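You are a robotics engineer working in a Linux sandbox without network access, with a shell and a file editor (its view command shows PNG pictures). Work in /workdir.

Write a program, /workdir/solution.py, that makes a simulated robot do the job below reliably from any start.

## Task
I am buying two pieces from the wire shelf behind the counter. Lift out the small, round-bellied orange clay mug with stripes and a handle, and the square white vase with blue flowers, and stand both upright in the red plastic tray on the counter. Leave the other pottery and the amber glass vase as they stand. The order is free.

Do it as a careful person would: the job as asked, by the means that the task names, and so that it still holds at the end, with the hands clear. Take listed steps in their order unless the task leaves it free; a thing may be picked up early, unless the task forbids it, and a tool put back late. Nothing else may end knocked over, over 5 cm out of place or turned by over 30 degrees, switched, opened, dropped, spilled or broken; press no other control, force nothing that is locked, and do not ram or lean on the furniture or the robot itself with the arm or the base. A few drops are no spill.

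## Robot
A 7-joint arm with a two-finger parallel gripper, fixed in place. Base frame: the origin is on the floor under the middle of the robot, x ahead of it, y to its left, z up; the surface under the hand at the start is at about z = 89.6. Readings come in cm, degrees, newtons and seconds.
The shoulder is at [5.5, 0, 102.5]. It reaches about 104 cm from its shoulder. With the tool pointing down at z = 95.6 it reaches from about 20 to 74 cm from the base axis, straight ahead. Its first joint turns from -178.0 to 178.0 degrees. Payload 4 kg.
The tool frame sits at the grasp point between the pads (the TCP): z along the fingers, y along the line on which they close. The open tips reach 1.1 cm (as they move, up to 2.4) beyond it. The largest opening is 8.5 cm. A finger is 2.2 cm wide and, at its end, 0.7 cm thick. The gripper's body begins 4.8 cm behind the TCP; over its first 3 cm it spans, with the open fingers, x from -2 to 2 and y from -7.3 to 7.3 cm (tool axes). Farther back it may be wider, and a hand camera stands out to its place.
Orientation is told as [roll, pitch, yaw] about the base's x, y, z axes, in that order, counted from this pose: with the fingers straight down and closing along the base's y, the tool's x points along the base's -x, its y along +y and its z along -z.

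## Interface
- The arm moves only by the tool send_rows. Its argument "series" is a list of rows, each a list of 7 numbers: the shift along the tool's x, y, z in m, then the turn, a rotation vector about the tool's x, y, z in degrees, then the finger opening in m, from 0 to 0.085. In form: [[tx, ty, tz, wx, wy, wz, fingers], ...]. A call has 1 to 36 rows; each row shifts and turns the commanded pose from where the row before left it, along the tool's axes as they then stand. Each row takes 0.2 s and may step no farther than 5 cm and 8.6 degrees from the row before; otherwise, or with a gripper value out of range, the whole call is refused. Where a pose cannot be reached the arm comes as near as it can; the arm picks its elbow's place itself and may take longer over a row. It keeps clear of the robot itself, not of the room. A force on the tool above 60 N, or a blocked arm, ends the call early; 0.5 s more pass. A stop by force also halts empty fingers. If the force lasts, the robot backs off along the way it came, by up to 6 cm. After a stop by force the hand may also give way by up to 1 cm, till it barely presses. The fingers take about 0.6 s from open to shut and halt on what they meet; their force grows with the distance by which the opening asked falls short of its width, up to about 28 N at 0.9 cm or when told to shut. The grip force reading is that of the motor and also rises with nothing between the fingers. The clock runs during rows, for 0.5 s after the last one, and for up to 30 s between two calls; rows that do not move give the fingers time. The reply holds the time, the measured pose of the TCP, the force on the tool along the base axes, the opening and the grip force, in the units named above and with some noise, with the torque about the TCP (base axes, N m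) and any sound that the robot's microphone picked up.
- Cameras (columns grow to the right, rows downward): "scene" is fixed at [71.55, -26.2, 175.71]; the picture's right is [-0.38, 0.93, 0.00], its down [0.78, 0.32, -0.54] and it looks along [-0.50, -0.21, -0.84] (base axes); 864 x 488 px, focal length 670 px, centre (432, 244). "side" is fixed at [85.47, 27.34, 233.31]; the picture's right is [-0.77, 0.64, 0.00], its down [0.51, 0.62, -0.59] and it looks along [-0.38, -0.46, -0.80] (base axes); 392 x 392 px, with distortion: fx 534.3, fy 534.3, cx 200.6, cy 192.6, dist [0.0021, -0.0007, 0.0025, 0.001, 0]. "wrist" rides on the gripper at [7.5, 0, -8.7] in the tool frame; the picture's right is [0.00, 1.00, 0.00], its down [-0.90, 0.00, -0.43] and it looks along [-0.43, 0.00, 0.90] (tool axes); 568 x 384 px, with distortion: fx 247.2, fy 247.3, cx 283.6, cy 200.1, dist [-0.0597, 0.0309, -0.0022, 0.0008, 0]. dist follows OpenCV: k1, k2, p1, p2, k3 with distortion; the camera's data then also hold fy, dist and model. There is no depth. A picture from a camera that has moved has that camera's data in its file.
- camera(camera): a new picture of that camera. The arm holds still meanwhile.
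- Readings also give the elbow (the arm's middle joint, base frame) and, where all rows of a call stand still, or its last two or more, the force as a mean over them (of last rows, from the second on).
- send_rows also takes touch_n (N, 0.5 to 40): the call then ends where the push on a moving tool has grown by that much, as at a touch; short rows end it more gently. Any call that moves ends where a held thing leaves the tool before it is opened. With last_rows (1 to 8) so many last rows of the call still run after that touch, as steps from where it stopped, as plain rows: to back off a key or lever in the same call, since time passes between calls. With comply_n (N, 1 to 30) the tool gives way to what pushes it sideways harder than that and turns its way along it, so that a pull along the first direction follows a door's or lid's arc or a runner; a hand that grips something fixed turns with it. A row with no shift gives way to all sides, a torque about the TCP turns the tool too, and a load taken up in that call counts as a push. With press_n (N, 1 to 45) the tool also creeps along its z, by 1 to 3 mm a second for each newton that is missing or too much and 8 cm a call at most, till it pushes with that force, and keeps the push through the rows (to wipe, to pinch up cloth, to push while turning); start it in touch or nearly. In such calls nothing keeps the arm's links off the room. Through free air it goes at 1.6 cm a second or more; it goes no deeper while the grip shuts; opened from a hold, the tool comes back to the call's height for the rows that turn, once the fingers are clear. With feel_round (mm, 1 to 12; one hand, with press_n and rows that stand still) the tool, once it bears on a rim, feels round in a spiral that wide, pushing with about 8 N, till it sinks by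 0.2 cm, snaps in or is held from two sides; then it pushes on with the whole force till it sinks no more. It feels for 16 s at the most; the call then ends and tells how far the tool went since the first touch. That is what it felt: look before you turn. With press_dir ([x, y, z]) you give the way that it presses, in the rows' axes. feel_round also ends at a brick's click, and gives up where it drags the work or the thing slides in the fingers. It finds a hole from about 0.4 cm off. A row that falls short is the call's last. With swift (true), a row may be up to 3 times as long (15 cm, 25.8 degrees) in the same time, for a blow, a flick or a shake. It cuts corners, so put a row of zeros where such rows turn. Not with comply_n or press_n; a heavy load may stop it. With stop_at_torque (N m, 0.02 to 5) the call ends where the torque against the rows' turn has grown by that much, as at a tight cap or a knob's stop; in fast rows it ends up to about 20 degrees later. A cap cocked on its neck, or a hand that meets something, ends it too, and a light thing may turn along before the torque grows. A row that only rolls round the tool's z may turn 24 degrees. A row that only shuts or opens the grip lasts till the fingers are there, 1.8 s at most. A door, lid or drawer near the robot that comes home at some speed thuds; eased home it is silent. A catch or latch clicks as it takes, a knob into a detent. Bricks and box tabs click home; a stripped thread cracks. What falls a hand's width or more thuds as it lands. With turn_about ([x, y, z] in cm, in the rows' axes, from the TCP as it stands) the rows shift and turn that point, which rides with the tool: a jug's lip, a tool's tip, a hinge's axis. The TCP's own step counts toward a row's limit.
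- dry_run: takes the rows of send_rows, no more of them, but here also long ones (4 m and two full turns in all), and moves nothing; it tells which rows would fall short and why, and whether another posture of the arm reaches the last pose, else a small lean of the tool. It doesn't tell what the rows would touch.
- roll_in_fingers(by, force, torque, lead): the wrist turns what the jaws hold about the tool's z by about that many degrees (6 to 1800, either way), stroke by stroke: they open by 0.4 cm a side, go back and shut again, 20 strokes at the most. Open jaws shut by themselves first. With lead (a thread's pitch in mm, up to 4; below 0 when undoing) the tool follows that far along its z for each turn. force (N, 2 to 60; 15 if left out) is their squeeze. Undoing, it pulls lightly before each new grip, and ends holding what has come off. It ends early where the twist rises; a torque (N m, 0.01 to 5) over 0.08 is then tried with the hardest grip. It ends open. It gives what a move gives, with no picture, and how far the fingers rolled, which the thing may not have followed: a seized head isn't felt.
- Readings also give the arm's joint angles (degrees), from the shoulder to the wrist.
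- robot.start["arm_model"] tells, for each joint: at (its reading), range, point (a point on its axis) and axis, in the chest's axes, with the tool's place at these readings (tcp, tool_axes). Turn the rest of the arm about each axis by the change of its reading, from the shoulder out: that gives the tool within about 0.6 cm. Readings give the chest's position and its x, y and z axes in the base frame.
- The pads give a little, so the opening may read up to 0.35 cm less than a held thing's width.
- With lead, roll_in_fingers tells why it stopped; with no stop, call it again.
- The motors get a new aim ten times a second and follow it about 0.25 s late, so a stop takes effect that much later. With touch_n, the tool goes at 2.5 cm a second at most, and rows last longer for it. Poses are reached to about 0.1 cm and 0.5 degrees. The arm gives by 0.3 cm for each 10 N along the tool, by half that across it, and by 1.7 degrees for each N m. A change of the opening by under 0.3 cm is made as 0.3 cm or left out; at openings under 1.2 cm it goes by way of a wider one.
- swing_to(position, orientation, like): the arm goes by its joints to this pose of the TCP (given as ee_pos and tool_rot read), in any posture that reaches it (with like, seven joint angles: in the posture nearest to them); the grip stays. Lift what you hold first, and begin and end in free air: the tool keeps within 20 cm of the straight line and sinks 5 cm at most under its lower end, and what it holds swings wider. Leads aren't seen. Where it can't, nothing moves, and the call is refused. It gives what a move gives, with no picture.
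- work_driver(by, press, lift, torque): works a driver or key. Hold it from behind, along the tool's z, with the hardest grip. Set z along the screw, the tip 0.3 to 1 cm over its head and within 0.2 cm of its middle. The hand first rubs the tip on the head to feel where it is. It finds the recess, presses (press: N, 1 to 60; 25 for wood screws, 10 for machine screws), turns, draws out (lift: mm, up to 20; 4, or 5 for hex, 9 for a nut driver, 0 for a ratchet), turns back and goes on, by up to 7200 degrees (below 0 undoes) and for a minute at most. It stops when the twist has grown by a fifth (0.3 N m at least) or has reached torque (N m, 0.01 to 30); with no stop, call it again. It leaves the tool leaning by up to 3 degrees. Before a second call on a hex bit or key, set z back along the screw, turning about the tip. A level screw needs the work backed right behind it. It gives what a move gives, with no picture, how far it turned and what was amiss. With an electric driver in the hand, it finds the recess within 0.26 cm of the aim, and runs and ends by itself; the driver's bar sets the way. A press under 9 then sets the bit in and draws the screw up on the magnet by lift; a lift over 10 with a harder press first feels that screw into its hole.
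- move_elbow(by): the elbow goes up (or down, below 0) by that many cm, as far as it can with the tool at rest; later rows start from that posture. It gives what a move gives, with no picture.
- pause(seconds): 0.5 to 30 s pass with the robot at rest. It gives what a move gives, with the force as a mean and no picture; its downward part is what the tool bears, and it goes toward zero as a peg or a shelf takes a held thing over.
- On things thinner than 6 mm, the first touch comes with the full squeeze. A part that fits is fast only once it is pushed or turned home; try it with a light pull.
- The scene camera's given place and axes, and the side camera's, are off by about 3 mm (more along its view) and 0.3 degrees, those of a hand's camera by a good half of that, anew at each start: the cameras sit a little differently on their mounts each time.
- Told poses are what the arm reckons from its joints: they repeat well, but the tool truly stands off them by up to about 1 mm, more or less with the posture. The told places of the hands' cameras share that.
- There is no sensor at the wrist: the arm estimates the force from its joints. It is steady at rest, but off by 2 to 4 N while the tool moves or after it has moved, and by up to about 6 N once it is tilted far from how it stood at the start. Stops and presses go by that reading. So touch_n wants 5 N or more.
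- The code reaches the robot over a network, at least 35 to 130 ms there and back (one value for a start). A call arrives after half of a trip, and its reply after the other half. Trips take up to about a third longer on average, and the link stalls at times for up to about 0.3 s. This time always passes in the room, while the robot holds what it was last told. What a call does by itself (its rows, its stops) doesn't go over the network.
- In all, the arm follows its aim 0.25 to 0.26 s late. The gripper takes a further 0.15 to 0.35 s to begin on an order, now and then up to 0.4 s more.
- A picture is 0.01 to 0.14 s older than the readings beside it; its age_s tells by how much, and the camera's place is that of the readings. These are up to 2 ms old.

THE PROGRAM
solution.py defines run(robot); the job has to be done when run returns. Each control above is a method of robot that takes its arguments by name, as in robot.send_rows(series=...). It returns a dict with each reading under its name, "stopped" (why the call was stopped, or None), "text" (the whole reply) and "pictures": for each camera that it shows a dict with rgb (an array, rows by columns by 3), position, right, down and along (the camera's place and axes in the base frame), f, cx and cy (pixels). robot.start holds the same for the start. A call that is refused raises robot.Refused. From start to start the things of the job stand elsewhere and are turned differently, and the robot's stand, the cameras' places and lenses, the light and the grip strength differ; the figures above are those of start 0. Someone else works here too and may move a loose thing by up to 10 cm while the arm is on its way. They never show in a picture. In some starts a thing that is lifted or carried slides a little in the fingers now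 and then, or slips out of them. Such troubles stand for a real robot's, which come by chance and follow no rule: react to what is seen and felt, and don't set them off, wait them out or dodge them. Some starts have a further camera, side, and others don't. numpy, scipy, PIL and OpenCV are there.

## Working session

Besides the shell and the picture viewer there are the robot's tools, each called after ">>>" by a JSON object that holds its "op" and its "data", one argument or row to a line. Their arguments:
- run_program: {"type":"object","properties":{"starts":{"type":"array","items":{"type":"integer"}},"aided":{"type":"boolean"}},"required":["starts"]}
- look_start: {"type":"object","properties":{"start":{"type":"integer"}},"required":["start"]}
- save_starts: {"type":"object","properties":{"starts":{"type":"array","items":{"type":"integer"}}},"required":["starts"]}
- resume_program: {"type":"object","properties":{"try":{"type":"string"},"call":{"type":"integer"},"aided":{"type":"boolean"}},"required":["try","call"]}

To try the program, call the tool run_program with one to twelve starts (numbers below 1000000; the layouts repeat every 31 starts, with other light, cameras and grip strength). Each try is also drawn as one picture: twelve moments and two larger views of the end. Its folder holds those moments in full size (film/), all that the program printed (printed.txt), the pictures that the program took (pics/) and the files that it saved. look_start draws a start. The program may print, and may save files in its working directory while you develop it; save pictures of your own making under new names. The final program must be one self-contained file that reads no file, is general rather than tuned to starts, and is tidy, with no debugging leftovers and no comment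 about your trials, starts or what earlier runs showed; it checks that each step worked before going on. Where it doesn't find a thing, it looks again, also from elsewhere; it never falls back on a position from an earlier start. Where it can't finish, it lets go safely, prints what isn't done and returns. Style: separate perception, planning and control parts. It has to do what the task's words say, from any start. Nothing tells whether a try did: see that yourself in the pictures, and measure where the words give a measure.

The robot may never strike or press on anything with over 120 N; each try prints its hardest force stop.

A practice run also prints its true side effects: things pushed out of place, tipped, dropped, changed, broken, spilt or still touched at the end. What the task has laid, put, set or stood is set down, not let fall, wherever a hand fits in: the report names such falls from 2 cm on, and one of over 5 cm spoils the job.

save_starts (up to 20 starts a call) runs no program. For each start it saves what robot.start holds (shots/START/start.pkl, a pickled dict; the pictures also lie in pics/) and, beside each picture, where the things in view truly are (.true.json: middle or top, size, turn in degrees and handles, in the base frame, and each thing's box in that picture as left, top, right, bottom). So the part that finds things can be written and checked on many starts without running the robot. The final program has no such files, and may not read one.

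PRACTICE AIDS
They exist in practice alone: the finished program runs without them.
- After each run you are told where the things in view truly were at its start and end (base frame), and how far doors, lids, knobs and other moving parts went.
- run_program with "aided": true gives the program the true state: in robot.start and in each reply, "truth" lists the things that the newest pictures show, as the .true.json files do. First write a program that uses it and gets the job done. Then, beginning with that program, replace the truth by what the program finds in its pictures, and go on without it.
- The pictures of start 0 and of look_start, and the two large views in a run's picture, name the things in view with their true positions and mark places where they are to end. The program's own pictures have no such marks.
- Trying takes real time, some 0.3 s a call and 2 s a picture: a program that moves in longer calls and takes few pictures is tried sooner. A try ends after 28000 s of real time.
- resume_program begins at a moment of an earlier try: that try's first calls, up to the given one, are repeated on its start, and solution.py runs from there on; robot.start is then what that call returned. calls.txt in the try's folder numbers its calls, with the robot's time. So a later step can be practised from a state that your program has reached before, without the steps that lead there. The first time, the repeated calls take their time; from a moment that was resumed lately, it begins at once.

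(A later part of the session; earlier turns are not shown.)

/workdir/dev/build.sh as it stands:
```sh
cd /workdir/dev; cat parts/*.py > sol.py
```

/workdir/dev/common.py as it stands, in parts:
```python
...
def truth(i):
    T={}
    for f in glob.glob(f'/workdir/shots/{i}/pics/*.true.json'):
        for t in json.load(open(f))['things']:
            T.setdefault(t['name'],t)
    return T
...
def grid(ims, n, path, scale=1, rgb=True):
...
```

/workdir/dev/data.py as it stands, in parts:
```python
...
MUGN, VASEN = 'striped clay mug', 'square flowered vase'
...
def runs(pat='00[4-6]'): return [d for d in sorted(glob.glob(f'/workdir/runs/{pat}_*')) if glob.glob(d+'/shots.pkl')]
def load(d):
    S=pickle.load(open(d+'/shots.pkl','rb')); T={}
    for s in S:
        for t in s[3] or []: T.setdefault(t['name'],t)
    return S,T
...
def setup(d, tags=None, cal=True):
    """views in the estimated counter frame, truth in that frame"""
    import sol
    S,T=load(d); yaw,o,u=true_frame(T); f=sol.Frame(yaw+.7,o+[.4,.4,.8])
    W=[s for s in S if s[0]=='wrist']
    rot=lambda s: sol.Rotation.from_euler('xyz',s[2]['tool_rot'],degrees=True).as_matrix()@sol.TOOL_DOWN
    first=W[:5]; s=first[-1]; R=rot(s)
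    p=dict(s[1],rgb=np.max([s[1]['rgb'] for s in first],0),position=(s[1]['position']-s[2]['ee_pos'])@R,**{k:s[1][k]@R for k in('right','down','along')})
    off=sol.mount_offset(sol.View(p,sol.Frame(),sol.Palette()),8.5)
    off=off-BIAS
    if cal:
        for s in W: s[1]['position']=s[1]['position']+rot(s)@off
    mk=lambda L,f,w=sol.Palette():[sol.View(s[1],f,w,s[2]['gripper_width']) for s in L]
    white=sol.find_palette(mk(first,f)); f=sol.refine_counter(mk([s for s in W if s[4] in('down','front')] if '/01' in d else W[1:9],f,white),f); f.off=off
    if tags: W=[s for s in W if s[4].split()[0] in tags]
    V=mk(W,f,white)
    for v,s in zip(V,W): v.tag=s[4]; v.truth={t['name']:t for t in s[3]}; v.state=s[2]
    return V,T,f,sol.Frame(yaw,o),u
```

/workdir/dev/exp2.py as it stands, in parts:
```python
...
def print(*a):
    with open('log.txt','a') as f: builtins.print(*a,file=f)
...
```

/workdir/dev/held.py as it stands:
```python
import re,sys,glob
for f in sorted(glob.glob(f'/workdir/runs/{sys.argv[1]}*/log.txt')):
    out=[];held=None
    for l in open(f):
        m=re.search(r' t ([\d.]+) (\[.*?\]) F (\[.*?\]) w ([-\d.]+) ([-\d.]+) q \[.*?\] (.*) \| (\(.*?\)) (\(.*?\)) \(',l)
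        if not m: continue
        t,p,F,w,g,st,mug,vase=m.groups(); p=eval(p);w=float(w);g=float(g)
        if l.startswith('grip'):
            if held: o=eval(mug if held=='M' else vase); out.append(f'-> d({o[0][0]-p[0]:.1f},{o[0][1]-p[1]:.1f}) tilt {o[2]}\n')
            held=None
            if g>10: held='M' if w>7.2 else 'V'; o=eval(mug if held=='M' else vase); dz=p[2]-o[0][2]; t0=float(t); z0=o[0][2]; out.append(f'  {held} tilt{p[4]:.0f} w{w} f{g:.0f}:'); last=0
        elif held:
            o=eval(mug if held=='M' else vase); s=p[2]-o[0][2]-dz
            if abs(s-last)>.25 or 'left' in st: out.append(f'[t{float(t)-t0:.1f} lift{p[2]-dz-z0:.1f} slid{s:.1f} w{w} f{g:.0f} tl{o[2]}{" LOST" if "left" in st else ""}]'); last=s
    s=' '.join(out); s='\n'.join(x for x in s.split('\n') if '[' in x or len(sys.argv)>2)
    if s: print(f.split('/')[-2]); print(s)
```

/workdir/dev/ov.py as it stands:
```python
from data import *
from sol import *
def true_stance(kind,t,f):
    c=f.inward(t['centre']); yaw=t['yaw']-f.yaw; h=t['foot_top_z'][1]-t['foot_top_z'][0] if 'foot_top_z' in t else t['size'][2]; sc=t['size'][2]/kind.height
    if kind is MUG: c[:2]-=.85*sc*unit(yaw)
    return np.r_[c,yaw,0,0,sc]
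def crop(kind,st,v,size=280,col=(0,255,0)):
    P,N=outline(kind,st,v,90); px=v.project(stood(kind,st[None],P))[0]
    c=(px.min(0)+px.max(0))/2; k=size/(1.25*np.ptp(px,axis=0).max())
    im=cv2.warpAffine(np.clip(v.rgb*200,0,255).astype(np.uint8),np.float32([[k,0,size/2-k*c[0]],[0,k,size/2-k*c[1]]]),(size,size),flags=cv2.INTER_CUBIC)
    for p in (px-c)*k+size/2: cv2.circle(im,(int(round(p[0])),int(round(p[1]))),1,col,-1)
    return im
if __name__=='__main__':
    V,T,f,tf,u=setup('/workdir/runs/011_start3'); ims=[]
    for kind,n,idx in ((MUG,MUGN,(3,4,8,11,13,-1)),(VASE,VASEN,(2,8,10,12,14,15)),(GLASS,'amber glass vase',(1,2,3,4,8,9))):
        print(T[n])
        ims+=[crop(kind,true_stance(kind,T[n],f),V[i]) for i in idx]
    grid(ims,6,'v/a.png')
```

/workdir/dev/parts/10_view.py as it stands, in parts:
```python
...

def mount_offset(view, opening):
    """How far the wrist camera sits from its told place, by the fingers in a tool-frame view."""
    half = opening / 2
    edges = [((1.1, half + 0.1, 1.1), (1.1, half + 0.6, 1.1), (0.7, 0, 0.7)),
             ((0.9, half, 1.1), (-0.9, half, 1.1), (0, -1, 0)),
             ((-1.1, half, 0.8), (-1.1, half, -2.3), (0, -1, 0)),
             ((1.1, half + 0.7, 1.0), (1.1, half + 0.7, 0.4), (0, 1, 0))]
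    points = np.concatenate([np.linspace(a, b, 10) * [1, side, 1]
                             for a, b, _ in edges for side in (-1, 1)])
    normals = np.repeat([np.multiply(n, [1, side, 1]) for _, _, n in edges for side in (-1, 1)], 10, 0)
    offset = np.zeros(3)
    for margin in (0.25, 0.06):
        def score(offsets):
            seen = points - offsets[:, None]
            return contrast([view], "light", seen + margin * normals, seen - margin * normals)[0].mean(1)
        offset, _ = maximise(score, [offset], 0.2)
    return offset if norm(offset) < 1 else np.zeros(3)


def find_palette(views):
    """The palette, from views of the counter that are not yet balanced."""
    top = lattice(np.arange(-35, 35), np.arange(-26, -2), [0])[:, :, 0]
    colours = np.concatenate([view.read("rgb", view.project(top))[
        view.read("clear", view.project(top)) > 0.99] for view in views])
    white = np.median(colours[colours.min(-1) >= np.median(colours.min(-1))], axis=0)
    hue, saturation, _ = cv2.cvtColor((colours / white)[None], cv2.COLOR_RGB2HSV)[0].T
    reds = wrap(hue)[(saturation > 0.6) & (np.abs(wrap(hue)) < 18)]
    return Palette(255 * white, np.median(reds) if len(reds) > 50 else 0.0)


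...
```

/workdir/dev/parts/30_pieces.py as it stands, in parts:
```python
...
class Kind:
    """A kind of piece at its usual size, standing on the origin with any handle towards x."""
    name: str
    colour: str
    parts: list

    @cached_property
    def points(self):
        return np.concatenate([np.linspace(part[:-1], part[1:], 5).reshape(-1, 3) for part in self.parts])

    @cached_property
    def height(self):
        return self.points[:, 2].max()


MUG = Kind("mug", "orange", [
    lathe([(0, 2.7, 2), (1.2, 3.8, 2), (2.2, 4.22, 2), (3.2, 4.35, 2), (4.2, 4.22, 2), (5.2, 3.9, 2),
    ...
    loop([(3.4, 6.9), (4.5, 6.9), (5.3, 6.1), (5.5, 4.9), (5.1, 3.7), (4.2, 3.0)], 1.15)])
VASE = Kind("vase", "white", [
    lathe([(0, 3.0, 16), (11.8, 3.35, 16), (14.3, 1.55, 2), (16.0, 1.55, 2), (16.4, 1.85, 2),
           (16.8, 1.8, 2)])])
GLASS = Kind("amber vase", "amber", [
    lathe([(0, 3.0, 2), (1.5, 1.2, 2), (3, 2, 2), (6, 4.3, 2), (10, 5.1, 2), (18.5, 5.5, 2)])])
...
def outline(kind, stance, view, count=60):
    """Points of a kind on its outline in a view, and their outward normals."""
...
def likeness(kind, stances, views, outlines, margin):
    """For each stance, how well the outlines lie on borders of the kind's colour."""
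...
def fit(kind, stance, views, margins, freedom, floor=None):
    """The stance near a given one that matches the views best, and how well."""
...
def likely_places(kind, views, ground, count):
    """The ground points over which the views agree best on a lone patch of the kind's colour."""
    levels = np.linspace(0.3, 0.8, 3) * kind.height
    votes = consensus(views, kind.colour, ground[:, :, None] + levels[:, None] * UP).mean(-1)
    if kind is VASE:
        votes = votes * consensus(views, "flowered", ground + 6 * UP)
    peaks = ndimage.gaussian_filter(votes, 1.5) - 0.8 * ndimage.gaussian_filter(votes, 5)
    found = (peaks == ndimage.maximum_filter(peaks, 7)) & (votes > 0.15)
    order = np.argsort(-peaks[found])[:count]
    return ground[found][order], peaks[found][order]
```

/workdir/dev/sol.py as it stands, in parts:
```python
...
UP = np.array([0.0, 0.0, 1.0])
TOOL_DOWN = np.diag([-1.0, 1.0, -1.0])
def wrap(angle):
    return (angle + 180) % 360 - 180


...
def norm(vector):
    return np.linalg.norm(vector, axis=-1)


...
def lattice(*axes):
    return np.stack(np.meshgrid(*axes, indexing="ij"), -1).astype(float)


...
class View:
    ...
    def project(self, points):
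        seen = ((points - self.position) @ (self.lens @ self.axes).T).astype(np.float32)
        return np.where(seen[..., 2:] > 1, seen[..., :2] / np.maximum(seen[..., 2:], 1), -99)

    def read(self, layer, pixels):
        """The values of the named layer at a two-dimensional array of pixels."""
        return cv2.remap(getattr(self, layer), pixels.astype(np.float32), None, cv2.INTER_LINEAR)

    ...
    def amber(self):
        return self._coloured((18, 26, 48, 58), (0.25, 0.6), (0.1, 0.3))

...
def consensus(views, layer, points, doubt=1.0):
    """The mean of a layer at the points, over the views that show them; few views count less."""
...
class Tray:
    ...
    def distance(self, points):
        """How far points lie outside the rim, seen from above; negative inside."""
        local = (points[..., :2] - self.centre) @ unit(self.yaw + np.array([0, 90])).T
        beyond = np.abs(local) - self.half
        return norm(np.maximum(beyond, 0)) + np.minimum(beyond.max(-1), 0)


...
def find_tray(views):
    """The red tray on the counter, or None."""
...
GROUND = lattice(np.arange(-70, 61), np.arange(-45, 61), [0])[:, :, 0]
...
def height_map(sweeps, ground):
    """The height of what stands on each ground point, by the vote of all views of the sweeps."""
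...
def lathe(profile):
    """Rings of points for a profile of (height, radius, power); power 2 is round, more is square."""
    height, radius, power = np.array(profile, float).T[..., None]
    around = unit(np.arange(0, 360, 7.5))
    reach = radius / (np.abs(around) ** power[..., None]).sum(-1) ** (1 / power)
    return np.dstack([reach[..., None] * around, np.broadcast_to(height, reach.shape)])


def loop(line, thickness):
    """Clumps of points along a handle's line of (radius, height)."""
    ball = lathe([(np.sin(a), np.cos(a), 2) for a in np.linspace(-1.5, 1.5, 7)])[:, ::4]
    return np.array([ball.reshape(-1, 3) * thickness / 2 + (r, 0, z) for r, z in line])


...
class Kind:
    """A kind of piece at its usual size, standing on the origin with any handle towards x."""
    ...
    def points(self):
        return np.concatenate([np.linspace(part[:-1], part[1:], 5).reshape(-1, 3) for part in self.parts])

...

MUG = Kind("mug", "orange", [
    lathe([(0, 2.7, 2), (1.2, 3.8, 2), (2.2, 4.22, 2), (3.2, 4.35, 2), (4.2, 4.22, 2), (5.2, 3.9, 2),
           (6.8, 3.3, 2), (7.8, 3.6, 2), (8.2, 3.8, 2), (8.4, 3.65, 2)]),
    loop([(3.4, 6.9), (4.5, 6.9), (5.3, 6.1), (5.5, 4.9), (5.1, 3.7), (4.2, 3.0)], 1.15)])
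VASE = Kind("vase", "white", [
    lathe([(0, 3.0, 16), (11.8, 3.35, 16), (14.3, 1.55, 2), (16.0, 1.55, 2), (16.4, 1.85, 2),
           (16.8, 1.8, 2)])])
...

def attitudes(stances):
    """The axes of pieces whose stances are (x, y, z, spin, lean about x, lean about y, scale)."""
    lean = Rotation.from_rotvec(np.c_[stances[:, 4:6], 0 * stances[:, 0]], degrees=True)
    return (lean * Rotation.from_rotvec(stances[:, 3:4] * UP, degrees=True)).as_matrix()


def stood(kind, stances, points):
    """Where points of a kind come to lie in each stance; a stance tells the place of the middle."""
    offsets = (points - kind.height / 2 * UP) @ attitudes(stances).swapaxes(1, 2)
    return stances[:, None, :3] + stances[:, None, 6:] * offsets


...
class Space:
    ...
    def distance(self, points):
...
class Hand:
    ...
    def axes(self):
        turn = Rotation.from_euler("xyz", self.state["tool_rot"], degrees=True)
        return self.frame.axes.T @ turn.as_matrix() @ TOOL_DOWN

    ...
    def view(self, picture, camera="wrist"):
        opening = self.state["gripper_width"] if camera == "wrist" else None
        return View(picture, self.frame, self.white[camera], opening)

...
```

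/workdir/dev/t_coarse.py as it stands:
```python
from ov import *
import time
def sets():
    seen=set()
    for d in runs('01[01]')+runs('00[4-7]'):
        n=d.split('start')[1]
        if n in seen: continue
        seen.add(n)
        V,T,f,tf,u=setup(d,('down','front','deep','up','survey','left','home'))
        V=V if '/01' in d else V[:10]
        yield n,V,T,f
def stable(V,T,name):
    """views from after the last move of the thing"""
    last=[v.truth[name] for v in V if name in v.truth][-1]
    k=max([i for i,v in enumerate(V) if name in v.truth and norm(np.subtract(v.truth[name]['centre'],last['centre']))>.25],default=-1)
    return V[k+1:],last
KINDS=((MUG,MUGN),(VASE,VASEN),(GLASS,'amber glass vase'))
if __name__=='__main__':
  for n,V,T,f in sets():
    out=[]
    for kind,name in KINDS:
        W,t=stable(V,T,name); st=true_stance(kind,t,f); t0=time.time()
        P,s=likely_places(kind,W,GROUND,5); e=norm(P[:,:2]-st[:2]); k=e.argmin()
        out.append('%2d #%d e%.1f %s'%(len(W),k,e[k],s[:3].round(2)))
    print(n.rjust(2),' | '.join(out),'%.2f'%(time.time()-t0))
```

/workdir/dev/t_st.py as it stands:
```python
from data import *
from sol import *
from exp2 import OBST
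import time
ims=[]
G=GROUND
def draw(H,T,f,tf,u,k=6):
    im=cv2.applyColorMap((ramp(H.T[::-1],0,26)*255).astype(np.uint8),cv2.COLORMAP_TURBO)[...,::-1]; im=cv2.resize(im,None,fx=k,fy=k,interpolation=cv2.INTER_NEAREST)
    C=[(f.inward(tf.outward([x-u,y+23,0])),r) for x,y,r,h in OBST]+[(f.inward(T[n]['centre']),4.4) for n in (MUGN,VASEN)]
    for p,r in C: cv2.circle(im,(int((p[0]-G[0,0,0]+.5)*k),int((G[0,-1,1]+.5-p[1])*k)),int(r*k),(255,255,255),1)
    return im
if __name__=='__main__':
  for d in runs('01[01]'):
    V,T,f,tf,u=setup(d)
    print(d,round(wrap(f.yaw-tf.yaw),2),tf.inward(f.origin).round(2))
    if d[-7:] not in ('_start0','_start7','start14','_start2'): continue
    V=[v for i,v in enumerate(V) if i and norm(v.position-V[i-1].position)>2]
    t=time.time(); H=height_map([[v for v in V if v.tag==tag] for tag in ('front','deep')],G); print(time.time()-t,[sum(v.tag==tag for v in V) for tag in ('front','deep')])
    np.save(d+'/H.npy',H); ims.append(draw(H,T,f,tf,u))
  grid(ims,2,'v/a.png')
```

```bash
cd /workdir/dev; python - <<'E'
s=open('parts/30_pieces.py').read()
s=s.replace('''    order = np.argsort(-peaks[found])[:count]
    return ground[found][order], peaks[found][order]
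''','''    return ground[found][np.argsort(-peaks[found])[:count]]
''')
s+='''def showing(views, point, most=8):
    """A spread of the views in which a point is to be seen."""
    views = [view for view in views if view.read("clear", view.project(point[None, None])) > 0.5]
    return views[::len(views) // (most + 1) + 1]


def best_spin(kind, stance, views):
    def merit(turned):
        outlines = [outline(kind, turned, view) for view in views]
        girth = np.mean([norm(np.diff(points, axis=0)).sum() for points, _ in outlines])
        return likeness(kind, turned[None], views, outlines, 0.4)[0]

    return max(stance + np.outer(np.arange(0, kind.period, 12), np.eye(7)[3]), key=merit)


def find_standing(kind, views, ground, floor=0.0):
    found = []
    for place in likely_places(kind, views, ground, 8):
        stance = np.r_[place + (floor + kind.height / 2) * UP, 0, 0, 0, 1]
        near = showing(views, stance[:3])
        if near:
            found.append((*fit(kind, stance, near, (1.5, 0.7), [1.5, 1.5, 0, 0, 0, 0, 0], floor), near))
    if not found:
        return None
    LOG[:] = sorted([round(x[1],2) for x in found])[::-1][:2]
    stance, _, near = max(found, key=lambda entry: entry[1])
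    return fit(kind, best_spin(kind, stance, near), near, (0.5, 0.2), [1, 1, 0, 15, 0, 0, 0.05], floor)

LOG=[]
'''
s=s.replace("    parts: list\n","    period: float\n    parts: list\n").replace('"orange", [','"orange", 360, [').replace('"white", [','"white", 90, [').replace('"amber", [','"amber", 1, [')
open('parts/30_pieces.py','w').write(s)
E
sh build.sh
cat > t_find.py <<'E'
from t_coarse import *
E={}
for n,V,T,f in sets():
    out=[]
    for kind,name in KINDS:
        W,t=stable(V,T,name); st=true_stance(kind,t,f); t0=time.time()
        s,m=find_standing(kind,W,GROUND); e=s-st; e[2]+=(s[6]-st[6])*kind.height/2; k=360/kind.period; e[3]=wrap(e[3]*k)/k
        E.setdefault(name,[]).append(e[[0,1,2,3,6]])
        out.append('%5.2f %5.2f %5.2f %4d %5.2f m%.2f %-12s'%(*e[[0,1,2,3,6]],m,LOG))
    print(n.rjust(2),'|'.join(out),'%.1f'%(time.time()-t0))
for k,e in E.items(): print(k,np.mean(e,0).round(2),np.std(e,0).round(2))
E
python t_find.py
```

```text
 0 -0.00  0.18  0.18   -2  0.04 m0.54 [0.68, 0.66]|-0.17  0.40  0.03    0  0.01 m0.53 [0.66, 0.23]|45.53 50.32  0.98    0  0.06 m0.11 [0.29, 0.21] 0.4
19  0.12  0.22  0.12    0  0.03 m0.55 [0.72, 0.37]| 0.15  0.72 -0.24    0 -0.01 m0.45 [0.57, 0.25]|-0.03  0.25 -0.33    0 -0.01 m0.36 [0.48, 0.14] 0.8
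13 -0.05  0.02  0.15    0  0.04 m0.65 [0.78, 0.37]|-0.24  0.43 -0.10    1 -0.00 m0.62 [0.66, 0.28]|-0.18  0.14 -0.45    0 -0.02 m0.38 [0.41, 0.29] 0.8
14  0.43  0.24  0.07    0  0.04 m0.58 [0.75, 0.39]| 0.23  0.40 -0.09    0  0.01 m0.60 [0.67, 0.24]| 0.00  0.19 -0.50    0 -0.02 m0.40 [0.52, 0.2]  0.6
15 -0.01  0.10  0.09    0  0.03 m0.52 [0.66, 0.4] |-0.07  0.37 -0.13    0  0.00 m0.63 [0.74, 0.22]|-0.14  0.21 -0.39    0 -0.01 m0.31 [0.34, 0.25] 0.7
 2  0.14 -0.09  0.24    0  0.01 m0.56 [0.69, 0.37]| 0.13  0.13  0.01   -1 -0.01 m0.54 [0.67, 0.24]| 0.02  0.14 -0.32    0 -0.02 m0.33 [0.29, 0.28] 0.5
 3  0.06  0.06  0.12    0  0.03 m0.60 [0.79, 0.79]|-0.11  0.28 -0.16    0 -0.00 m0.55 [0.52, 0.22]|-0.13  0.21 -0.31    0 -0.01 m0.33 [0.27, 0.24] 0.8
36 -0.18  0.15  0.21    0  0.04 m0.67 [0.69, 0.43]|-0.27  0.39  0.01   -1  0.01 m0.55 [0.62, 0.22]|-0.23  0.09 -0.41    0 -0.01 m0.29 [0.28, 0.26] 0.7
 7  0.16 -0.18  0.32    2  0.04 m0.57 [0.81, 0.81]|-0.19  0.21  0.01    0  0.00 m0.49 [0.74, 0.3] | 0.01  0.13 -0.35    0 -0.02 m0.38 [0.51, 0.14] 0.8
 8 -0.08  0.24  0.16   -1  0.04 m0.52 [0.61, 0.59]| 0.13  0.53  0.01   -1  0.01 m0.50 [0.69]      |-0.09  0.24 -0.42    0 -0.01 m0.22 [0.25, 0.16] 0.7
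 1 -0.21  0.17  0.03  -54  0.05 m0.69 [0.76, 0.72]|-0.38  0.67 -0.20    0  0.01 m0.64 [0.75, 0.23]|-0.09  0.06 -0.48    0 -0.01 m0.23 [0.35, 0.27] 0.5
 4  0.00 -0.03  0.25    0  0.04 m0.64 [0.69, 0.67]|-0.16  0.19 -0.06    0  0.00 m0.66 [0.73, 0.29]|-0.09  0.13 -0.20    0 -0.00 m0.21 [0.33, 0.26] 0.6
 5  0.17  0.30  0.78    2  0.04 m0.62 [0.74, 0.69]| 0.28  0.29  0.79    1  0.02 m0.54 [0.62, 0.25]|46.07 50.08  3.08    0  0.14 m0.12 [0.26, 0.25] 0.7
 6 -0.27  0.23  0.07    0  0.04 m0.66 [0.73, 0.72]|-0.32  0.64 -0.06    0  0.01 m0.65 [0.75, 0.22]|-0.12  0.07 -0.34    0 -0.01 m0.25 [0.35, 0.19] 0.6
10 -0.14  0.02  0.69   -2  0.04 m0.59 [0.83, 0.4] |-0.45  0.31  0.55    0  0.01 m0.58 [0.73, 0.23]|-0.25 -0.09 -0.97    0 -0.07 m0.16 [0.37, 0.2]  0.6
11  0.11  0.08  0.13   -2  0.03 m0.55 [0.78, 0.76]|-0.24  0.46 -0.09    0  0.00 m0.69 [0.76, 0.26]|45.58 49.92  2.09    0  0.12 m0.11 [0.26, 0.25] 0.5
12  0.29  0.06  0.26  -44  0.05 m0.65 [0.84, 0.38]|-0.19  0.54  0.01    0  0.01 m0.63 [0.74, 0.22]|-0.14  0.10 -0.50    0 -0.02 m0.21 [0.4, 0.29]  0.6
16  0.22 -0.18  0.19    0  0.03 m0.50 [0.76, 0.74]|-0.21  0.31  0.05    0  0.01 m0.62 [0.72, 0.25]| 0.11 -0.19 -0.29    0 -0.01 m0.18 [0.3, 0.29]  0.4
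 9  0.46  0.09  0.70  121  0.04 m0.56 [0.74, 0.74]| 0.25  0.36  0.66    0  0.02 m0.54 [0.75, 0.22]| 0.02  0.51  0.14    0 -0.01 m0.17 [0.3, 0.29]  0.6
32 -0.18  0.09 -0.05  -56  0.04 m0.63 [0.76, 0.75]|-0.32  0.47 -0.19    1  0.01 m0.65 [0.77, 0.24]|-0.05  0.04 -0.40    0 -0.01 m0.21 [0.36, 0.28] 0.4
35 -0.04  0.19  0.22    0  0.03 m0.57 [0.63, 0.62]|-0.20  0.47 -0.02    0  0.00 m0.65 [0.74, 0.21]| 0.09 -0.05 -0.24    0 -0.00 m0.26 [0.43, 0.38] 0.6
45  0.22  0.12 -0.01 -172  0.04 m0.61 [0.81, 0.37]|-0.11  0.51 -0.17    0  0.01 m0.65 [0.72, 0.23]|-0.03  0.08 -0.43    0 -0.01 m0.21 [0.4, 0.38]  0.6
46 -0.22  0.18 -0.01   -1  0.04 m0.43 [0.64, 0.36]|-0.48  0.72 -0.04    0  0.02 m0.59 [0.74, 0.24]|-0.45  0.08 -0.59    0 -0.01 m0.17 [0.31, 0.21] 0.6
47 -0.14 -0.04  0.13    0  0.04 m0.58 [0.8, 0.79] |-0.41  0.41 -0.03    0  0.01 m0.59 [0.76, 0.22]|-0.18 -0.05 -0.42    0 -0.01 m0.23 [0.41, 0.28] 0.6
striped clay mug [ 0.04  0.09  0.21 -8.45  0.04] [2.000e-01 1.300e-01 2.100e-01 4.608e+01 1.000e-02]
square flowered vase [-0.14  0.43  0.02  0.15  0.01] [0.22 0.16 0.26 0.8  0.01]
amber glass vase [ 5.63  6.36 -0.09 -0.07  0.  ] [15.16 16.54  0.88  0.26  0.04]
```

```bash
cd /workdir/dev; cat > mkcache.py <<'E'
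from ov import *
import collections
# small crops would do, but views are few: keep 6 per run and kind
out=[]; sizes=collections.Counter()
for d in runs('01[01]')+runs('00[4-7]'):
    V,T,f,tf,u=setup(d); sizes[tuple(T[MUGN]['size'])]+=1
print(sizes)
E
cat > t_shape.py <<'E'
from ov import *
import sol,sys,collections
from scipy.optimize import minimize
which=sys.argv[1]; name={'mug':MUGN,'vase':VASEN}[which]
D=[];seen=set(); sizes=collections.Counter(); rng=np.random.default_rng(0)
for d in runs('00[4-6]')+runs('01[01]'):
    n=d.split('start')[1]+str('/01' in d)
    if n in seen: continue
    seen.add(n)
    V,T,f,tf,u=setup(d); sizes[tuple(T[name]['size'])]+=1
    kind=MUG if which=='mug' else VASE
    V=[v for v in V if name in v.truth and v.truth[name]['tilt']==0 and (v.tag in('front','deep','survey') or v.tag in('pre '+name,'pre2 '+name))]
    last=V[-1].truth[name]; V=[v for v in V if v.truth[name]==last]
    st=true_stance(kind,last,f); V=showing(V[::-1],st[:3],5)
    for v in V: getattr(v,kind.colour)
    if len(V)>2: D.append((st,V))
print(sizes,len(D))
def make(p):
    if which=='vase': return Kind('v','white',90,[lathe([(0,p[0],p[1]),(p[2],p[3],p[1]),(p[4],p[5],2),(p[6],p[5],2),(p[7],p[8],2),(16.8,p[8]-.12,2)])])
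    return Kind('m','orange',360,[lathe([(z,r,2) for z,r in zip((0,1.2,2.2,3.2,4.2,5.2,6.8,7.8,8.2,8.4),(*p[:9],p[8]-.15))]),loop([(3.4,6.9),(4.5,p[9]),(p[10],6.1),(p[11],4.9),(p[12],3.7),(4.2,3.0)],p[13])])
p=np.array([3,16,11.8,3.35,14.3,1.55,16,16.5,1.85] if which=='vase' else [2.7,3.8,4.22,4.35,4.22,3.9,3.3,3.6,3.8,6.9,5.3,5.5,5.1,1.15]); h=np.array([.1,3,.2,.1,.2,.1,.2,.1,.1]) if which=='vase' else np.full(14,.1)
sol.EDGE=float(sys.argv[2])
def sc(p):
    k=make(p); return np.mean([likeness(k,st[None],V,[outline(k,st,v,120) for v in V],.13)[0] for st,V in D])
for it in range(3):
    k=make(p); F=[fit(k,st,V,(.3,.15),[1,1,1,5,0,0,0])[0] for st,V in D]
    if it==0: S0=[st for st,V in D]
    e=np.array(F)-S0; print('err',e.mean(0).round(2),e.std(0).round(2))
    D=[(s-e.mean(0)*(it<1),V) for s,(_,V) in zip(F,D)]
    for rep in range(2):
      for i in range(len(p)):
        d=np.eye(len(p))[i]*h[i]; a,b,c=sc(p-d),sc(p),sc(p+d)
        p=p+d*(np.clip((a-c)/(2*(a+c-2*b)),-1.5,1.5) if a+c<2*b else np.sign(c-a))
    print(p.round(2),round(sc(p),3))
E
python t_shape.py vase 20; python t_shape.py mug 20
```

```text
Counter({(6.7, 6.7, 16.8): 6, (6.5, 6.5, 16.4): 4, (6.6, 6.6, 16.7): 4, (6.7, 6.7, 16.9): 4, (6.9, 6.9, 17.5): 3, (6.6, 6.6, 16.5): 2, (6.6, 6.6, 16.6): 2, (7.0, 7.0, 17.7): 2, (6.7, 6.7, 17.0): 2, (7.0, 7.0, 17.6): 2, (6.8, 6.8, 17.3): 1, (6.8, 6.8, 17.2): 1}) 29
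err [-0.06  0.21  0.16  0.28  0.    0.    0.  ] [0.15 0.14 0.24 0.95 0.   0.   0.  ]
[ 2.75 14.37 11.89  3.31 14.66  1.52 16.31 16.7   2.04] 0.474
err [-0.04  0.08  0.09 -0.02  0.    0.    0.  ] [0.14 0.15 0.25 0.54 0.   0.   0.  ]
[ 2.68 22.9  11.69  3.31 14.56  1.52 16.5  16.8   1.93] 0.563
err [-0.05  0.08  0.13  0.04  0.    0.    0.  ] [0.14 0.14 0.25 0.59 0.   0.   0.  ]
[ 2.66 31.81 11.61  3.31 14.52  1.53 16.6  16.77  1.91] 0.57
Counter({(10.4, 8.7, 8.4): 33}) 25
err [ 0.01  0.14  0.16 -0.16  0.    0.    0.  ] [0.18 0.12 0.13 1.18 0.   0.   0.  ]
[2.9  4.05 4.31 4.16 4.   3.76 3.27 3.42 3.9  7.07 5.28 5.24 4.8  1.19] 0.392
err [-0.01  0.15  0.06 -0.25  0.    0.    0.  ] [0.15 0.14 0.13 1.33 0.   0.   0.  ]
[2.9  4.12 4.4  4.25 4.1  3.64 3.11 3.51 3.89 7.01 5.23 5.33 4.79 1.19] 0.478
err [-0.02  0.16  0.09 -0.16  0.    0.    0.  ] [0.14 0.14 0.13 1.18 0.   0.   0.  ]
[2.9  4.14 4.41 4.18 4.07 3.68 2.86 3.5  3.88 6.92 5.2  5.33 4.82 1.22] 0.482
```

```bash
cd /workdir/dev; python - <<'E'
s=open('parts/30_pieces.py').read()
a=s.index('MUG = Kind'); b=s.index('def attitudes')
s=s[:a]+'''MUG = Kind("mug", "orange", 360, [
    lathe([(0, 2.8, 2), (1.2, 4.05, 2), (2.3, 4.35, 2), (3.2, 4.28, 2), (4.2, 4.05, 2), (5.2, 3.68, 2),
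           (6.8, 3.25, 2), (7.7, 3.5, 2), (8.2, 3.85, 2), (8.4, 3.7, 2)]),
    loop([(3.4, 6.9), (4.5, 6.9), (5.25, 6.1), (5.4, 4.9), (4.85, 3.7), (4.2, 3.0)], 1.2)])
VASE = Kind("vase", "white", 90, [
    lathe([(0, 2.68, 30), (11.65, 3.31, 30), (14.5, 1.53, 2), (16.2, 1.55, 2), (16.6, 1.9, 2),
           (16.8, 1.82, 2)])])
GLASS = Kind("amber vase", "amber", 1, [
    lathe([(0, 2.9, 2), (1.5, 1.2, 2), (3, 2, 2), (6, 4.2, 2), (10, 5.0, 2), (18, 5.4, 2)])])


'''+s[b:]
open('parts/30_pieces.py','w').write(s)
s=open('parts/10_view.py').read()
s=s.replace("(18, 26, 48, 58), (0.25, 0.6), (0.1, 0.3)","(15, 22, 48, 58), (0.15, 0.45), (0.1, 0.3)")
open('parts/10_view.py','w').write(s)
E
sh build.sh
cat > t_bias.py <<'E'
from t_coarse import *
import sol
E={}
rot=lambda s: Rotation.from_euler('xyz',s['tool_rot'],degrees=True).as_matrix()@TOOL_DOWN
seen=set()
for d in runs('00[4-6]')+runs('01[01]'):
    n=d.split('start')[1]+str('/01' in d)
    if n in seen: continue
    seen.add(n)
    V,T,f,tf,u=setup(d); P=[v.position for v in V]
    for bn,b in (('none',f.off),('cal',np.zeros(3)),('z.2',[0,0,.2]),('x.1z.2',[.1,0,.2]),('half',(f.off+[.1,0,.2])/2)):
      for v,p in zip(V,P): v.position=p-f.axes.T@rot(v.state)@b
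      for kind,name in KINDS[:2]:
        W,t=stable([v for v in (V if '/01' in d else V[:10])],T,name); st=true_stance(kind,t,f)
        W=showing(W,st[:3]); s,m=fit(kind,st,W,(.4,.15),[1,1,1,10,0,0,.05*(kind is VASE)])
        top=lambda s: np.r_[s[:2],s[2]+s[6]*kind.height/2,s[6]]
        E.setdefault((kind.name,'far',bn),[]).append(top(s)-top(st))
        C=[v for v in V if v.tag in('pre '+name,'pre2 '+name) and v.truth[name]['tilt']==0][-2:]
        if len(C)==2 and C[0].truth[name]==C[1].truth[name]:
            s2=true_stance(kind,C[0].truth[name],f); s3,m=fit(kind,np.r_[s2[:2],s[2],s2[3:6],s[6]],C,(.4,.12),[1,1,1,10,0,0,0])
            E.setdefault((kind.name,'near',bn),[]).append(top(s3)-top(s2))
for k,e in sorted(E.items()): print(k,len(e),np.mean(e,0).round(2),np.std(e,0).round(2),np.abs(e).max(0).round(2))
E
python t_bias.py
```

```text
('mug', 'far', 'cal') 33 [0.15 0.03 0.33 0.  ] [0.21 0.17 0.27 0.  ] [0.63 0.4  1.16 0.  ]
('mug', 'far', 'half') 33 [ 0.15 -0.16  0.41  0.  ] [0.19 0.17 0.21 0.  ] [0.57 0.66 0.89 0.  ]
('mug', 'far', 'none') 33 [ 0.13 -0.14  0.38  0.  ] [0.19 0.2  0.28 0.  ] [0.55 0.64 1.01 0.  ]
('mug', 'far', 'x.1z.2') 33 [ 0.19 -0.19  0.44  0.  ] [0.21 0.16 0.25 0.  ] [0.68 0.63 1.21 0.  ]
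('mug', 'far', 'z.2') 33 [ 0.16 -0.11  0.48  0.  ] [0.2  0.16 0.25 0.  ] [0.62 0.55 1.26 0.  ]
('mug', 'near', 'cal') 9 [-0.1   0.07  0.17  0.  ] [0.15 0.08 0.19 0.  ] [0.4  0.28 0.69 0.  ]
('mug', 'near', 'half') 9 [-0.05  0.01  0.33  0.  ] [0.11 0.07 0.12 0.  ] [0.19 0.15 0.55 0.  ]
('mug', 'near', 'none') 9 [-0.06  0.02  0.32  0.  ] [0.11 0.08 0.2  0.  ] [0.27 0.14 0.8  0.  ]
('mug', 'near', 'x.1z.2') 9 [-0.04  0.01  0.34  0.  ] [0.11 0.08 0.19 0.  ] [0.26 0.17 0.86 0.  ]
('mug', 'near', 'z.2') 9 [-0.06  0.06  0.36  0.  ] [0.15 0.08 0.19 0.  ] [0.34 0.25 0.88 0.  ]
('vase', 'far', 'cal') 33 [-0.06  0.1   0.21  0.01] [0.18 0.14 0.23 0.01] [0.35 0.32 0.98 0.02]
('vase', 'far', 'half') 33 [-0.06 -0.15  0.28  0.01] [0.18 0.14 0.18 0.01] [0.38 0.45 0.74 0.02]
('vase', 'far', 'none') 33 [-0.08 -0.13  0.27  0.01] [0.2  0.21 0.26 0.01] [0.44 0.56 0.83 0.02]
('vase', 'far', 'x.1z.2') 33 [-0.05 -0.17  0.29  0.01] [0.18 0.13 0.22 0.01] [0.36 0.46 1.06 0.02]
('vase', 'far', 'z.2') 33 [-0.05 -0.1   0.36  0.01] [0.18 0.14 0.22 0.01] [0.38 0.44 1.08 0.02]
('vase', 'near', 'cal') 5 [-0.2   0.05  0.    0.01] [0.11 0.06 0.08 0.  ] [0.4  0.11 0.14 0.02]
('vase', 'near', 'half') 5 [-0.1  -0.09  0.05  0.01] [0.07 0.04 0.17 0.  ] [0.19 0.17 0.27 0.02]
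('vase', 'near', 'none') 5 [-0.12 -0.09  0.14  0.01] [0.09 0.08 0.17 0.  ] [0.23 0.23 0.4  0.02]
('vase', 'near', 'x.1z.2') 5 [-0.09 -0.09  0.08  0.01] [0.07 0.04 0.09 0.  ] [0.21 0.14 0.18 0.02]
('vase', 'near', 'z.2') 5 [-0.12 -0.03  0.14  0.01] [0.07 0.04 0.04 0.  ] [0.25 0.08 0.21 0.02]
```

```bash
cd /workdir/dev; python held.py 00 | cut -c1-330 | head -70; python - <<'E'
from data import *
import collections
for d in runs('0[01]?'):
    S,T=load(d); M={}
    for s in S:
        for t in s[3] or []:
            k='centre' if 'centre' in t else 'top'
            if sum(x['name']==t['name'] for x in s[3])>1: continue
            e=np.linalg.norm(np.subtract(t[k],T[t['name']][k]))
            if e>.6 and t['name'] not in M and not any(w in s[4] for w in('lift','carry','shut','lost')): M[t['name']]=(round(e,1),s[4][:14])
    M={k:v for k,v in M.items() if v[0]<11}
    if M: print(d[-11:],M)
E
```

```text
005_start12
  M tilt15 w7.52 f43: [t11.2 lift1.7 slid0.3 w7.49 f42 tl3] -> d(0.5,-0.4) tilt 0
   V tilt50 w3.61 f43: [t3.9 lift2.6 slid2.6 w0.0 f35 tl0 LOST] -> d(2.9,2.3) tilt 0
005_start14
  M tilt-30 w7.58 f44: [t2.0 lift2.1 slid2.0 w7.55 f43 tl0] [t5.5 lift3.5 slid3.5 w2.41 f0 tl0 LOST] -> d(-1.0,0.3) tilt 0
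   M tilt15 w7.58 f44: [t5.9 lift5.0 slid0.4 w7.47 f39 tl3] -> d(0.7,-0.2) tilt 0
   V tilt50 w3.66 f43: [t2.0 lift2.7 slid2.6 w0.0 f35 tl2 LOST] -> d(-0.6,0.2) tilt 0
005_start15
  M tilt-5 w7.63 f26: [t6.4 lift2.8 slid2.0 w0.59 f26 tl17 LOST] -> d(0.1,-1.8) tilt 0
   M tilt10 w7.56 f25: [t3.4 lift5.1 slid5.0 w2.73 f1 tl2 LOST] -> d(-2.8,0.0) tilt 12
   M tilt10 w7.56 f26: [t8.3 lift5.1 slid0.4 w7.46 f24 tl13] -> d(0.6,0.1) tilt 6
005_start16
  M tilt40 w7.64 f40: [t4.0 lift2.7 slid2.8 w0.0 f32 tl0 LOST] -> d(-2.2,3.5) tilt 0
005_start9
  M tilt10 w7.49 f24: [t3.6 lift2.2 slid0.3 w7.49 f24 tl1] [t13.1 lift1.6 slid0.6 w7.45 f24 tl5] -> d(0.4,-0.7) tilt 1
006_start12
   V tilt50 w3.61 f34: [t2.6 lift5.4 slid9.3 w2.74 f0 tl76 LOST] -> d(-4.7,10.8) tilt 87
006_start14
  M tilt-30 w7.58 f25: [t4.3 lift5.2 slid4.8 w6.92 f0 tl16 LOST] -> d(-2.3,0.4) tilt 2
   M tilt-10 w7.58 f26: [t2.5 lift5.2 slid1.7 w7.62 f28 tl0] -> d(0.5,0.3) tilt 0
006_start16
   V tilt45 w3.6 f39: [t7.2 lift5.3 slid0.3 w3.56 f39 tl0] -> d(-0.4,0.5) tilt 0
006_start35
   V tilt45 w3.48 f39: [t2.7 lift5.1 slid1.8 w3.51 f37 tl0] [t8.6 lift5.2 slid5.2 w2.6 f0 tl0 LOST] -> d(-2.6,1.8) tilt 0
   V tilt30 w3.48 f38: [t2.5 lift5.3 slid5.3 w2.81 f0 tl0 LOST] -> d(0.1,0.5) tilt 0
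006_start47
   V tilt45 w3.59 f38: [t2.8 lift5.2 slid1.9 w3.59 f37 tl1] [t8.6 lift5.4 slid5.1 w2.79 f0 tl5 LOST] -> d(-2.9,2.1) tilt 0
   V tilt30 w3.53 f30: [t2.1 lift3.8 slid3.8 w2.79 f0 tl0 LOST] -> d(0.2,0.4) tilt 0
007_start12
  M tilt10 w7.52 f36: [t7.3 lift5.3 slid0.6 w7.41 f31 tl8] -> d(0.5,-0.8) tilt 4
007_start14
  M tilt-30 w7.58 f39: [t11.4 lift5.4 slid0.4 w7.47 f42 tl3] -> d(1.1,-0.1) tilt 0
007_start15
  M tilt-5 w7.63 f24: [t2.1 lift4.3 slid4.3 w6.65 f0 tl0 LOST] -> d(0.1,0.0) tilt 0
007_start35
  M tilt15 w7.49 f38: [t3.3 lift5.2 slid5.0 w6.63 f0 tl63 LOST] -> d(0.4,6.6) tilt 63
   V tilt90 w3.33 f39: [t2.2 lift4.1 slid4.1 w2.24 f0 tl0 LOST] -> d(-0.1,0.7) tilt 0
007_start47
  M tilt0 w7.6 f34: [t2.7 lift5.0 slid4.7 w6.4 f0 tl6 LOST] -> d(-0.1,-0.7) tilt 0
   M tilt5 w7.48 f31: [t5.1 lift5.2 slid5.1 w6.59 f0 tl96 LOST] -> d(-10.6,-4.2) tilt 97
/004_start0 {'striped clay mug': (np.float64(5.2), 'pre striped cl')}
/004_start2 {'striped clay mug': (np.float64(7.3), 'pre striped cl')}
005_start10 {'striped clay mug': (np.float64(6.7), 'pre striped cl')}
005_start12 {'striped clay mug': (np.float64(7.0), 'pre striped cl'), 'square flowered vase': (np.float64(5.3), 'home')}
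005_start16 {'striped clay mug': (np.float64(4.3), 'pre striped cl')}
/005_start3 {'striped clay mug': (np.float64(3.5), 'pre striped cl')}
006_start12 {'striped clay mug': (np.float64(5.4), 'pre striped cl')}
006_start14 {'striped clay mug': (np.float64(6.6), 'home')}
007_start15 {'striped clay mug': (np.float64(4.4), 'home'), 'square flowered vase': (np.float64(1.7), 'home')}
007_start35 {'striped clay mug': (np.float64(8.0), 'pre striped cl'), 'glass tumbler': (np.float64(8.4), 'down square fl')}
007_start47 {'striped clay mug': (np.float64(5.5), 'home')}
```

```bash
cd /workdir/dev; python - <<'E'
s=open('parts/10_view.py').read()
a=s.index('def mount_offset'); b=s.index('def find_palette')
open('mount_old.py','w').write(s[a:b])
open('parts/10_view.py','w').write(s[:a]+s[b:])
s=open('data.py').read()
a=s.index("    rot=lambda s"); b=s.index("    mk=lambda")
open('data.py','w').write(s[:a]+"    first=W[:5]\n"+s[b:])
E
sh build.sh
cat > t_st2.py <<'E'
from t_st import *
ims=[]
for d in runs('01[01]'):
    V,T,f,tf,u=setup(d)
    V=[v for i,v in enumerate(V) if i and norm(v.position-V[i-1].position)>2]
    F,D=[[v for v in V if v.tag==tag] for tag in ('front','deep')]
    H0=height_map([F],G); H=height_map([F,D],G); np.save(d+'/H0.npy',H0); np.save(d+'/H.npy',H); ims.append(draw(H0,T,f,tf,u,4)[:330])
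grid(ims,3,'v/a.png')
E
time python t_st2.py
```

```text
Traceback (most recent call last):
  File "/workdir/dev/t_st2.py", line 4, in <module>
    V,T,f,tf,u=setup(d)
               ~~~~~^^^
  File "/workdir/dev/data.py", line 22, in setup
    white=sol.find_palette(mk(first,f)); f=sol.refine_counter(mk([s for s in W if s[4] in('down','front')] if '/01' in d else W[1:9],f,white),f); f.off=off
                                                                                                                                                        ^^^
NameError: name 'off' is not defined

real	0m1.245s
user	0m1.391s
sys	0m0.087s
```

```bash
cd /workdir/dev; sed -i 's/; f.off=off//' data.py; time python t_st2.py
```

```text
real	5m52.202s
user	7m16.628s
sys	0m18.040s
```

View /workdir/dev/v/a.png

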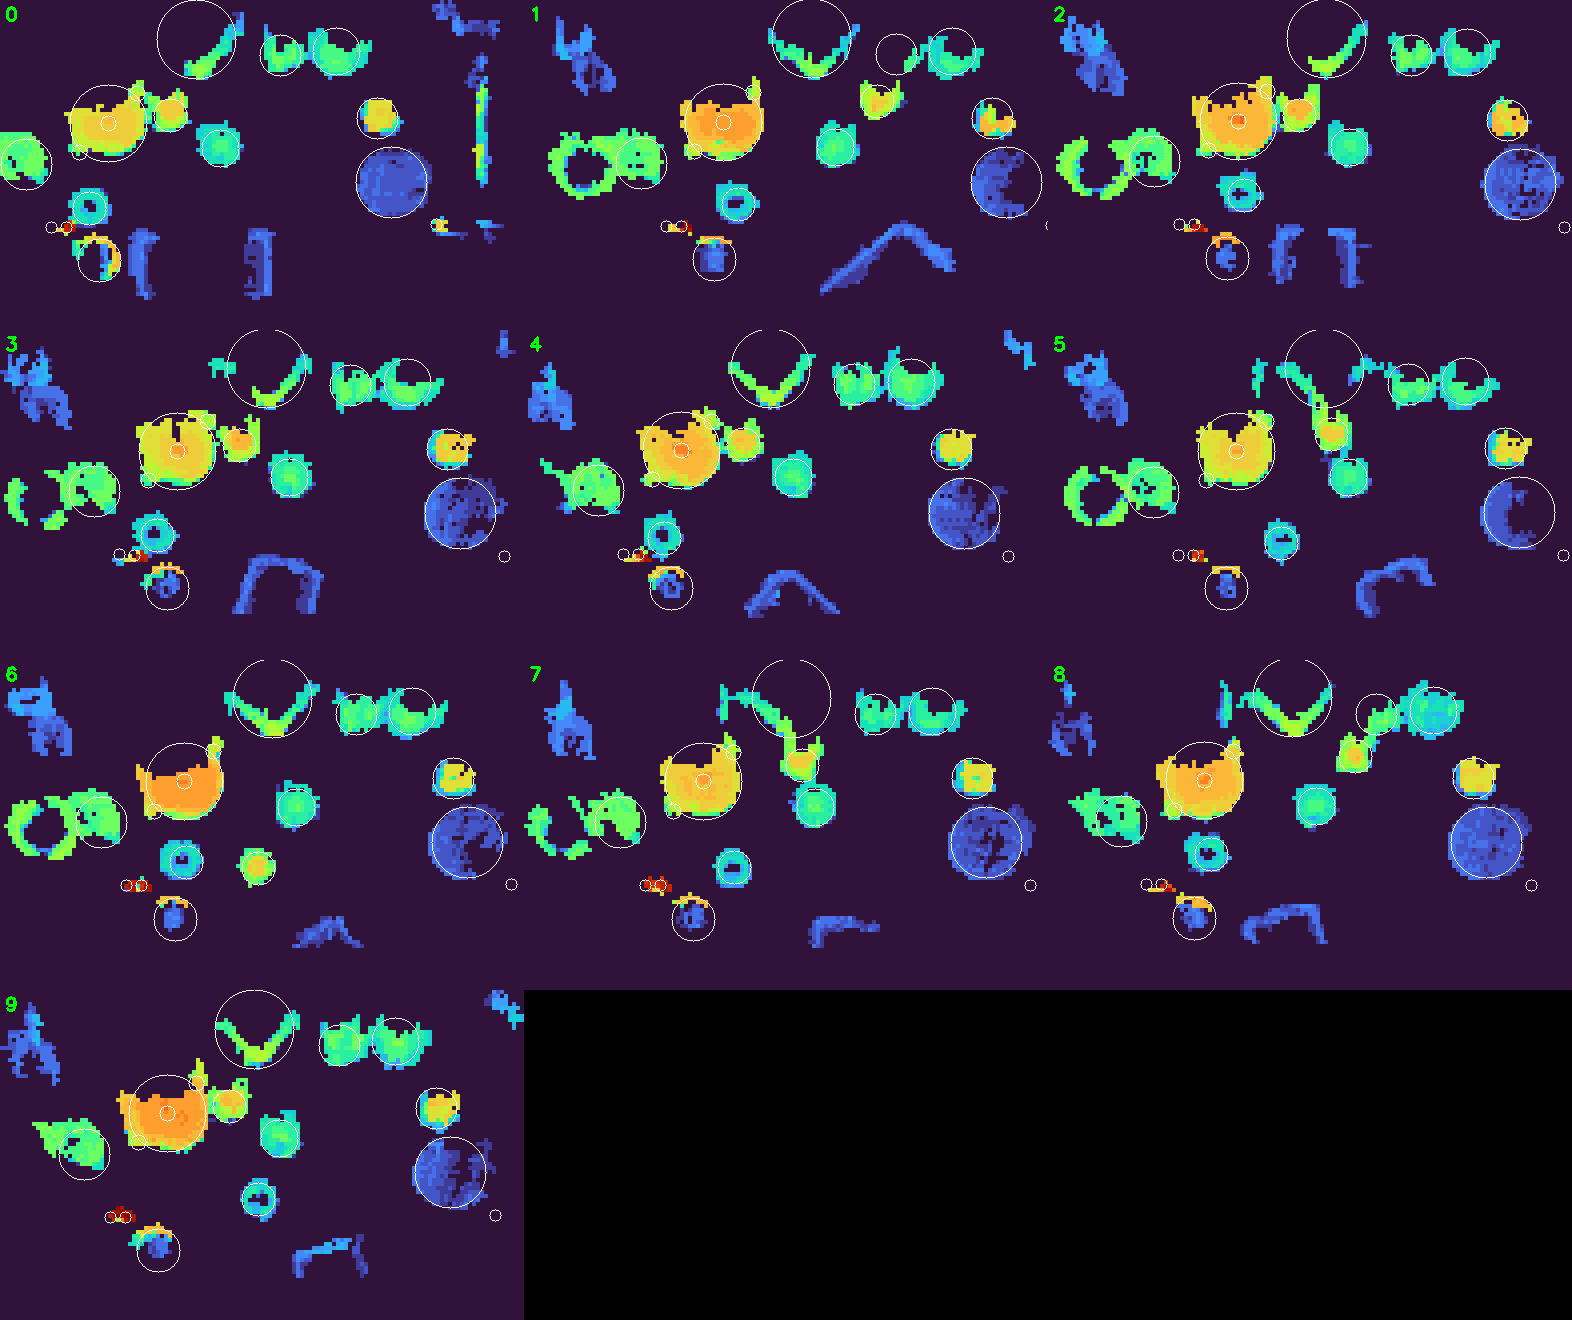

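```bash
cd /workdir/dev; cat >> parts/20_map.py <<'E'
def find_posts(views):
    """The places of the shelf's black front posts: upright lines that are dark in every view."""
    lines = lattice(np.arange(-65, 60, 0.5), np.arange(2.5, 6, 0.5), np.arange(8, 32))
    darkness = consensus(views, "dark", lines, 0.2).mean(-1)
    return lines[(darkness == ndimage.maximum_filter(darkness, 5)) & (darkness > 0.4)][:, 0, :2], darkness[(darkness == ndimage.maximum_filter(darkness, 5)) & (darkness > 0.4)]


def erased(heights, distance):
    """The height map without a thing, given each cell's distance from it, and without its fringe."""
    heights = np.where(distance < 1.2, 0, heights)
    thick = ndimage.binary_opening(ndimage.binary_closing(heights > 0) & (distance >= 1.2), iterations=2)
    return np.where((distance < 4) & ~thick, 0, heights)


E
sh build.sh
cat > t_post.py <<'E'
from t_st import *
from t_coarse import *
ims=[]
for d in runs('01[01]'):
    V,T,f,tf,u=setup(d)
    P,s=find_posts([v for v in V if v.tag!='deep']); print(d[-7:],[(round(float(p[0]+u),1),float(p[1]),round(float(x),2)) for p,x in sorted(zip(P,s),key=lambda a:-a[1])[:6]])
    H=np.load(d+'/H.npy')
    for kind,name in KINDS:
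        st,m=find_standing(kind,V,GROUND[:,:60] if kind is GLASS else GROUND)
        if kind is GLASS: print('   glass',(st-true_stance(kind,T[name],f)).round(2)[[0,1,6]],round(m,2),LOG); continue
        H=erased(H,cdist(GROUND[...,:2].reshape(-1,2),stood(kind,st[None],np.r_[kind.points[::3],kind.points[::7]*[.4,.4,1]])[0,:,:2]).min(1).reshape(H.shape))
    H=np.where((find_tray(V[:5]).distance(GROUND)<4)&(H<8),0,H)
    ims.append(draw(H,T,f,tf,u,5)[:400,50:600])
grid(ims[:9],3,'v/a.png')
E
python t_post.py
```

```text
_start0 [(-36.5, 4.0, 0.82), (52.0, 2.5, 0.79), (55.5, 4.5, 0.71), (-38.5, 2.5, 0.67)]
   glass [-0.31  0.16 -0.02] 0.26 [0.46, 0.07]
start19 [(-37.2, 4.5, 0.76), (-38.7, 2.5, 0.7), (-40.7, 5.5, 0.69), (-42.7, 5.5, 0.52)]
   glass [ 0.23 -0.05 -0.01] 0.39 [0.54, 0.23]
start13 [(-39.3, 3.0, 0.71), (-39.3, 5.5, 0.69), (-37.3, 4.5, 0.68), (-41.8, 5.5, 0.63)]
   glass [-0.29 -0.   -0.02] 0.37 [0.48, 0.22]
start14 [(-36.9, 4.5, 0.72), (-39.9, 4.0, 0.68), (-40.9, 5.5, 0.67), (-37.9, 2.5, 0.63)]
   glass [ 0.1   0.12 -0.02] 0.39 [0.59, 0.29]
start15 [(-40.3, 5.0, 0.75), (-39.3, 3.0, 0.75), (-38.3, 5.0, 0.74), (-36.3, 4.0, 0.72), (-14.8, 4.5, 0.43), (48.2, 2.5, 0.41)]
   glass [ 0.12  0.02 -0.  ] 0.38 [0.52, 0.15]
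_start2 [(-37.2, 4.5, 0.8), (-39.7, 3.5, 0.76), (-39.2, 5.5, 0.73), (-41.2, 5.5, 0.69), (-33.2, 2.5, 0.53), (-33.7, 5.5, 0.46)]
   glass [ 0.01 -0.01 -0.02] 0.46 [0.62, 0.1]
_start3 [(-37.6, 4.5, 0.7), (-40.1, 3.5, 0.67), (-42.6, 5.5, 0.64), (-38.6, 2.5, 0.62), (-33.1, 2.5, 0.42)]
   glass [-0.36 -0.   -0.01] 0.42 [0.55, 0.29]
start36 [(-37.8, 4.5, 0.76), (-39.8, 3.0, 0.76), (-38.3, 2.5, 0.7), (-41.8, 5.0, 0.69)]
   glass [-0.06 -0.04 -0.02] 0.44 [0.58, 0.22]
_start7 [(-41.0, 5.5, 0.73), (-36.5, 4.0, 0.69), (-35.0, 3.0, 0.61)]
   glass [ 0.07 -0.23 -0.02] 0.41 [0.63, 0.22]
_start8 [(-37.1, 4.5, 0.85), (-39.6, 3.0, 0.79), (-41.1, 5.0, 0.78), (-27.6, 2.5, 0.46), (-20.6, 2.5, 0.45), (-20.1, 4.0, 0.45)]
   glass [-0.04  0.31 -0.01] 0.38 [0.51, 0.24]
```

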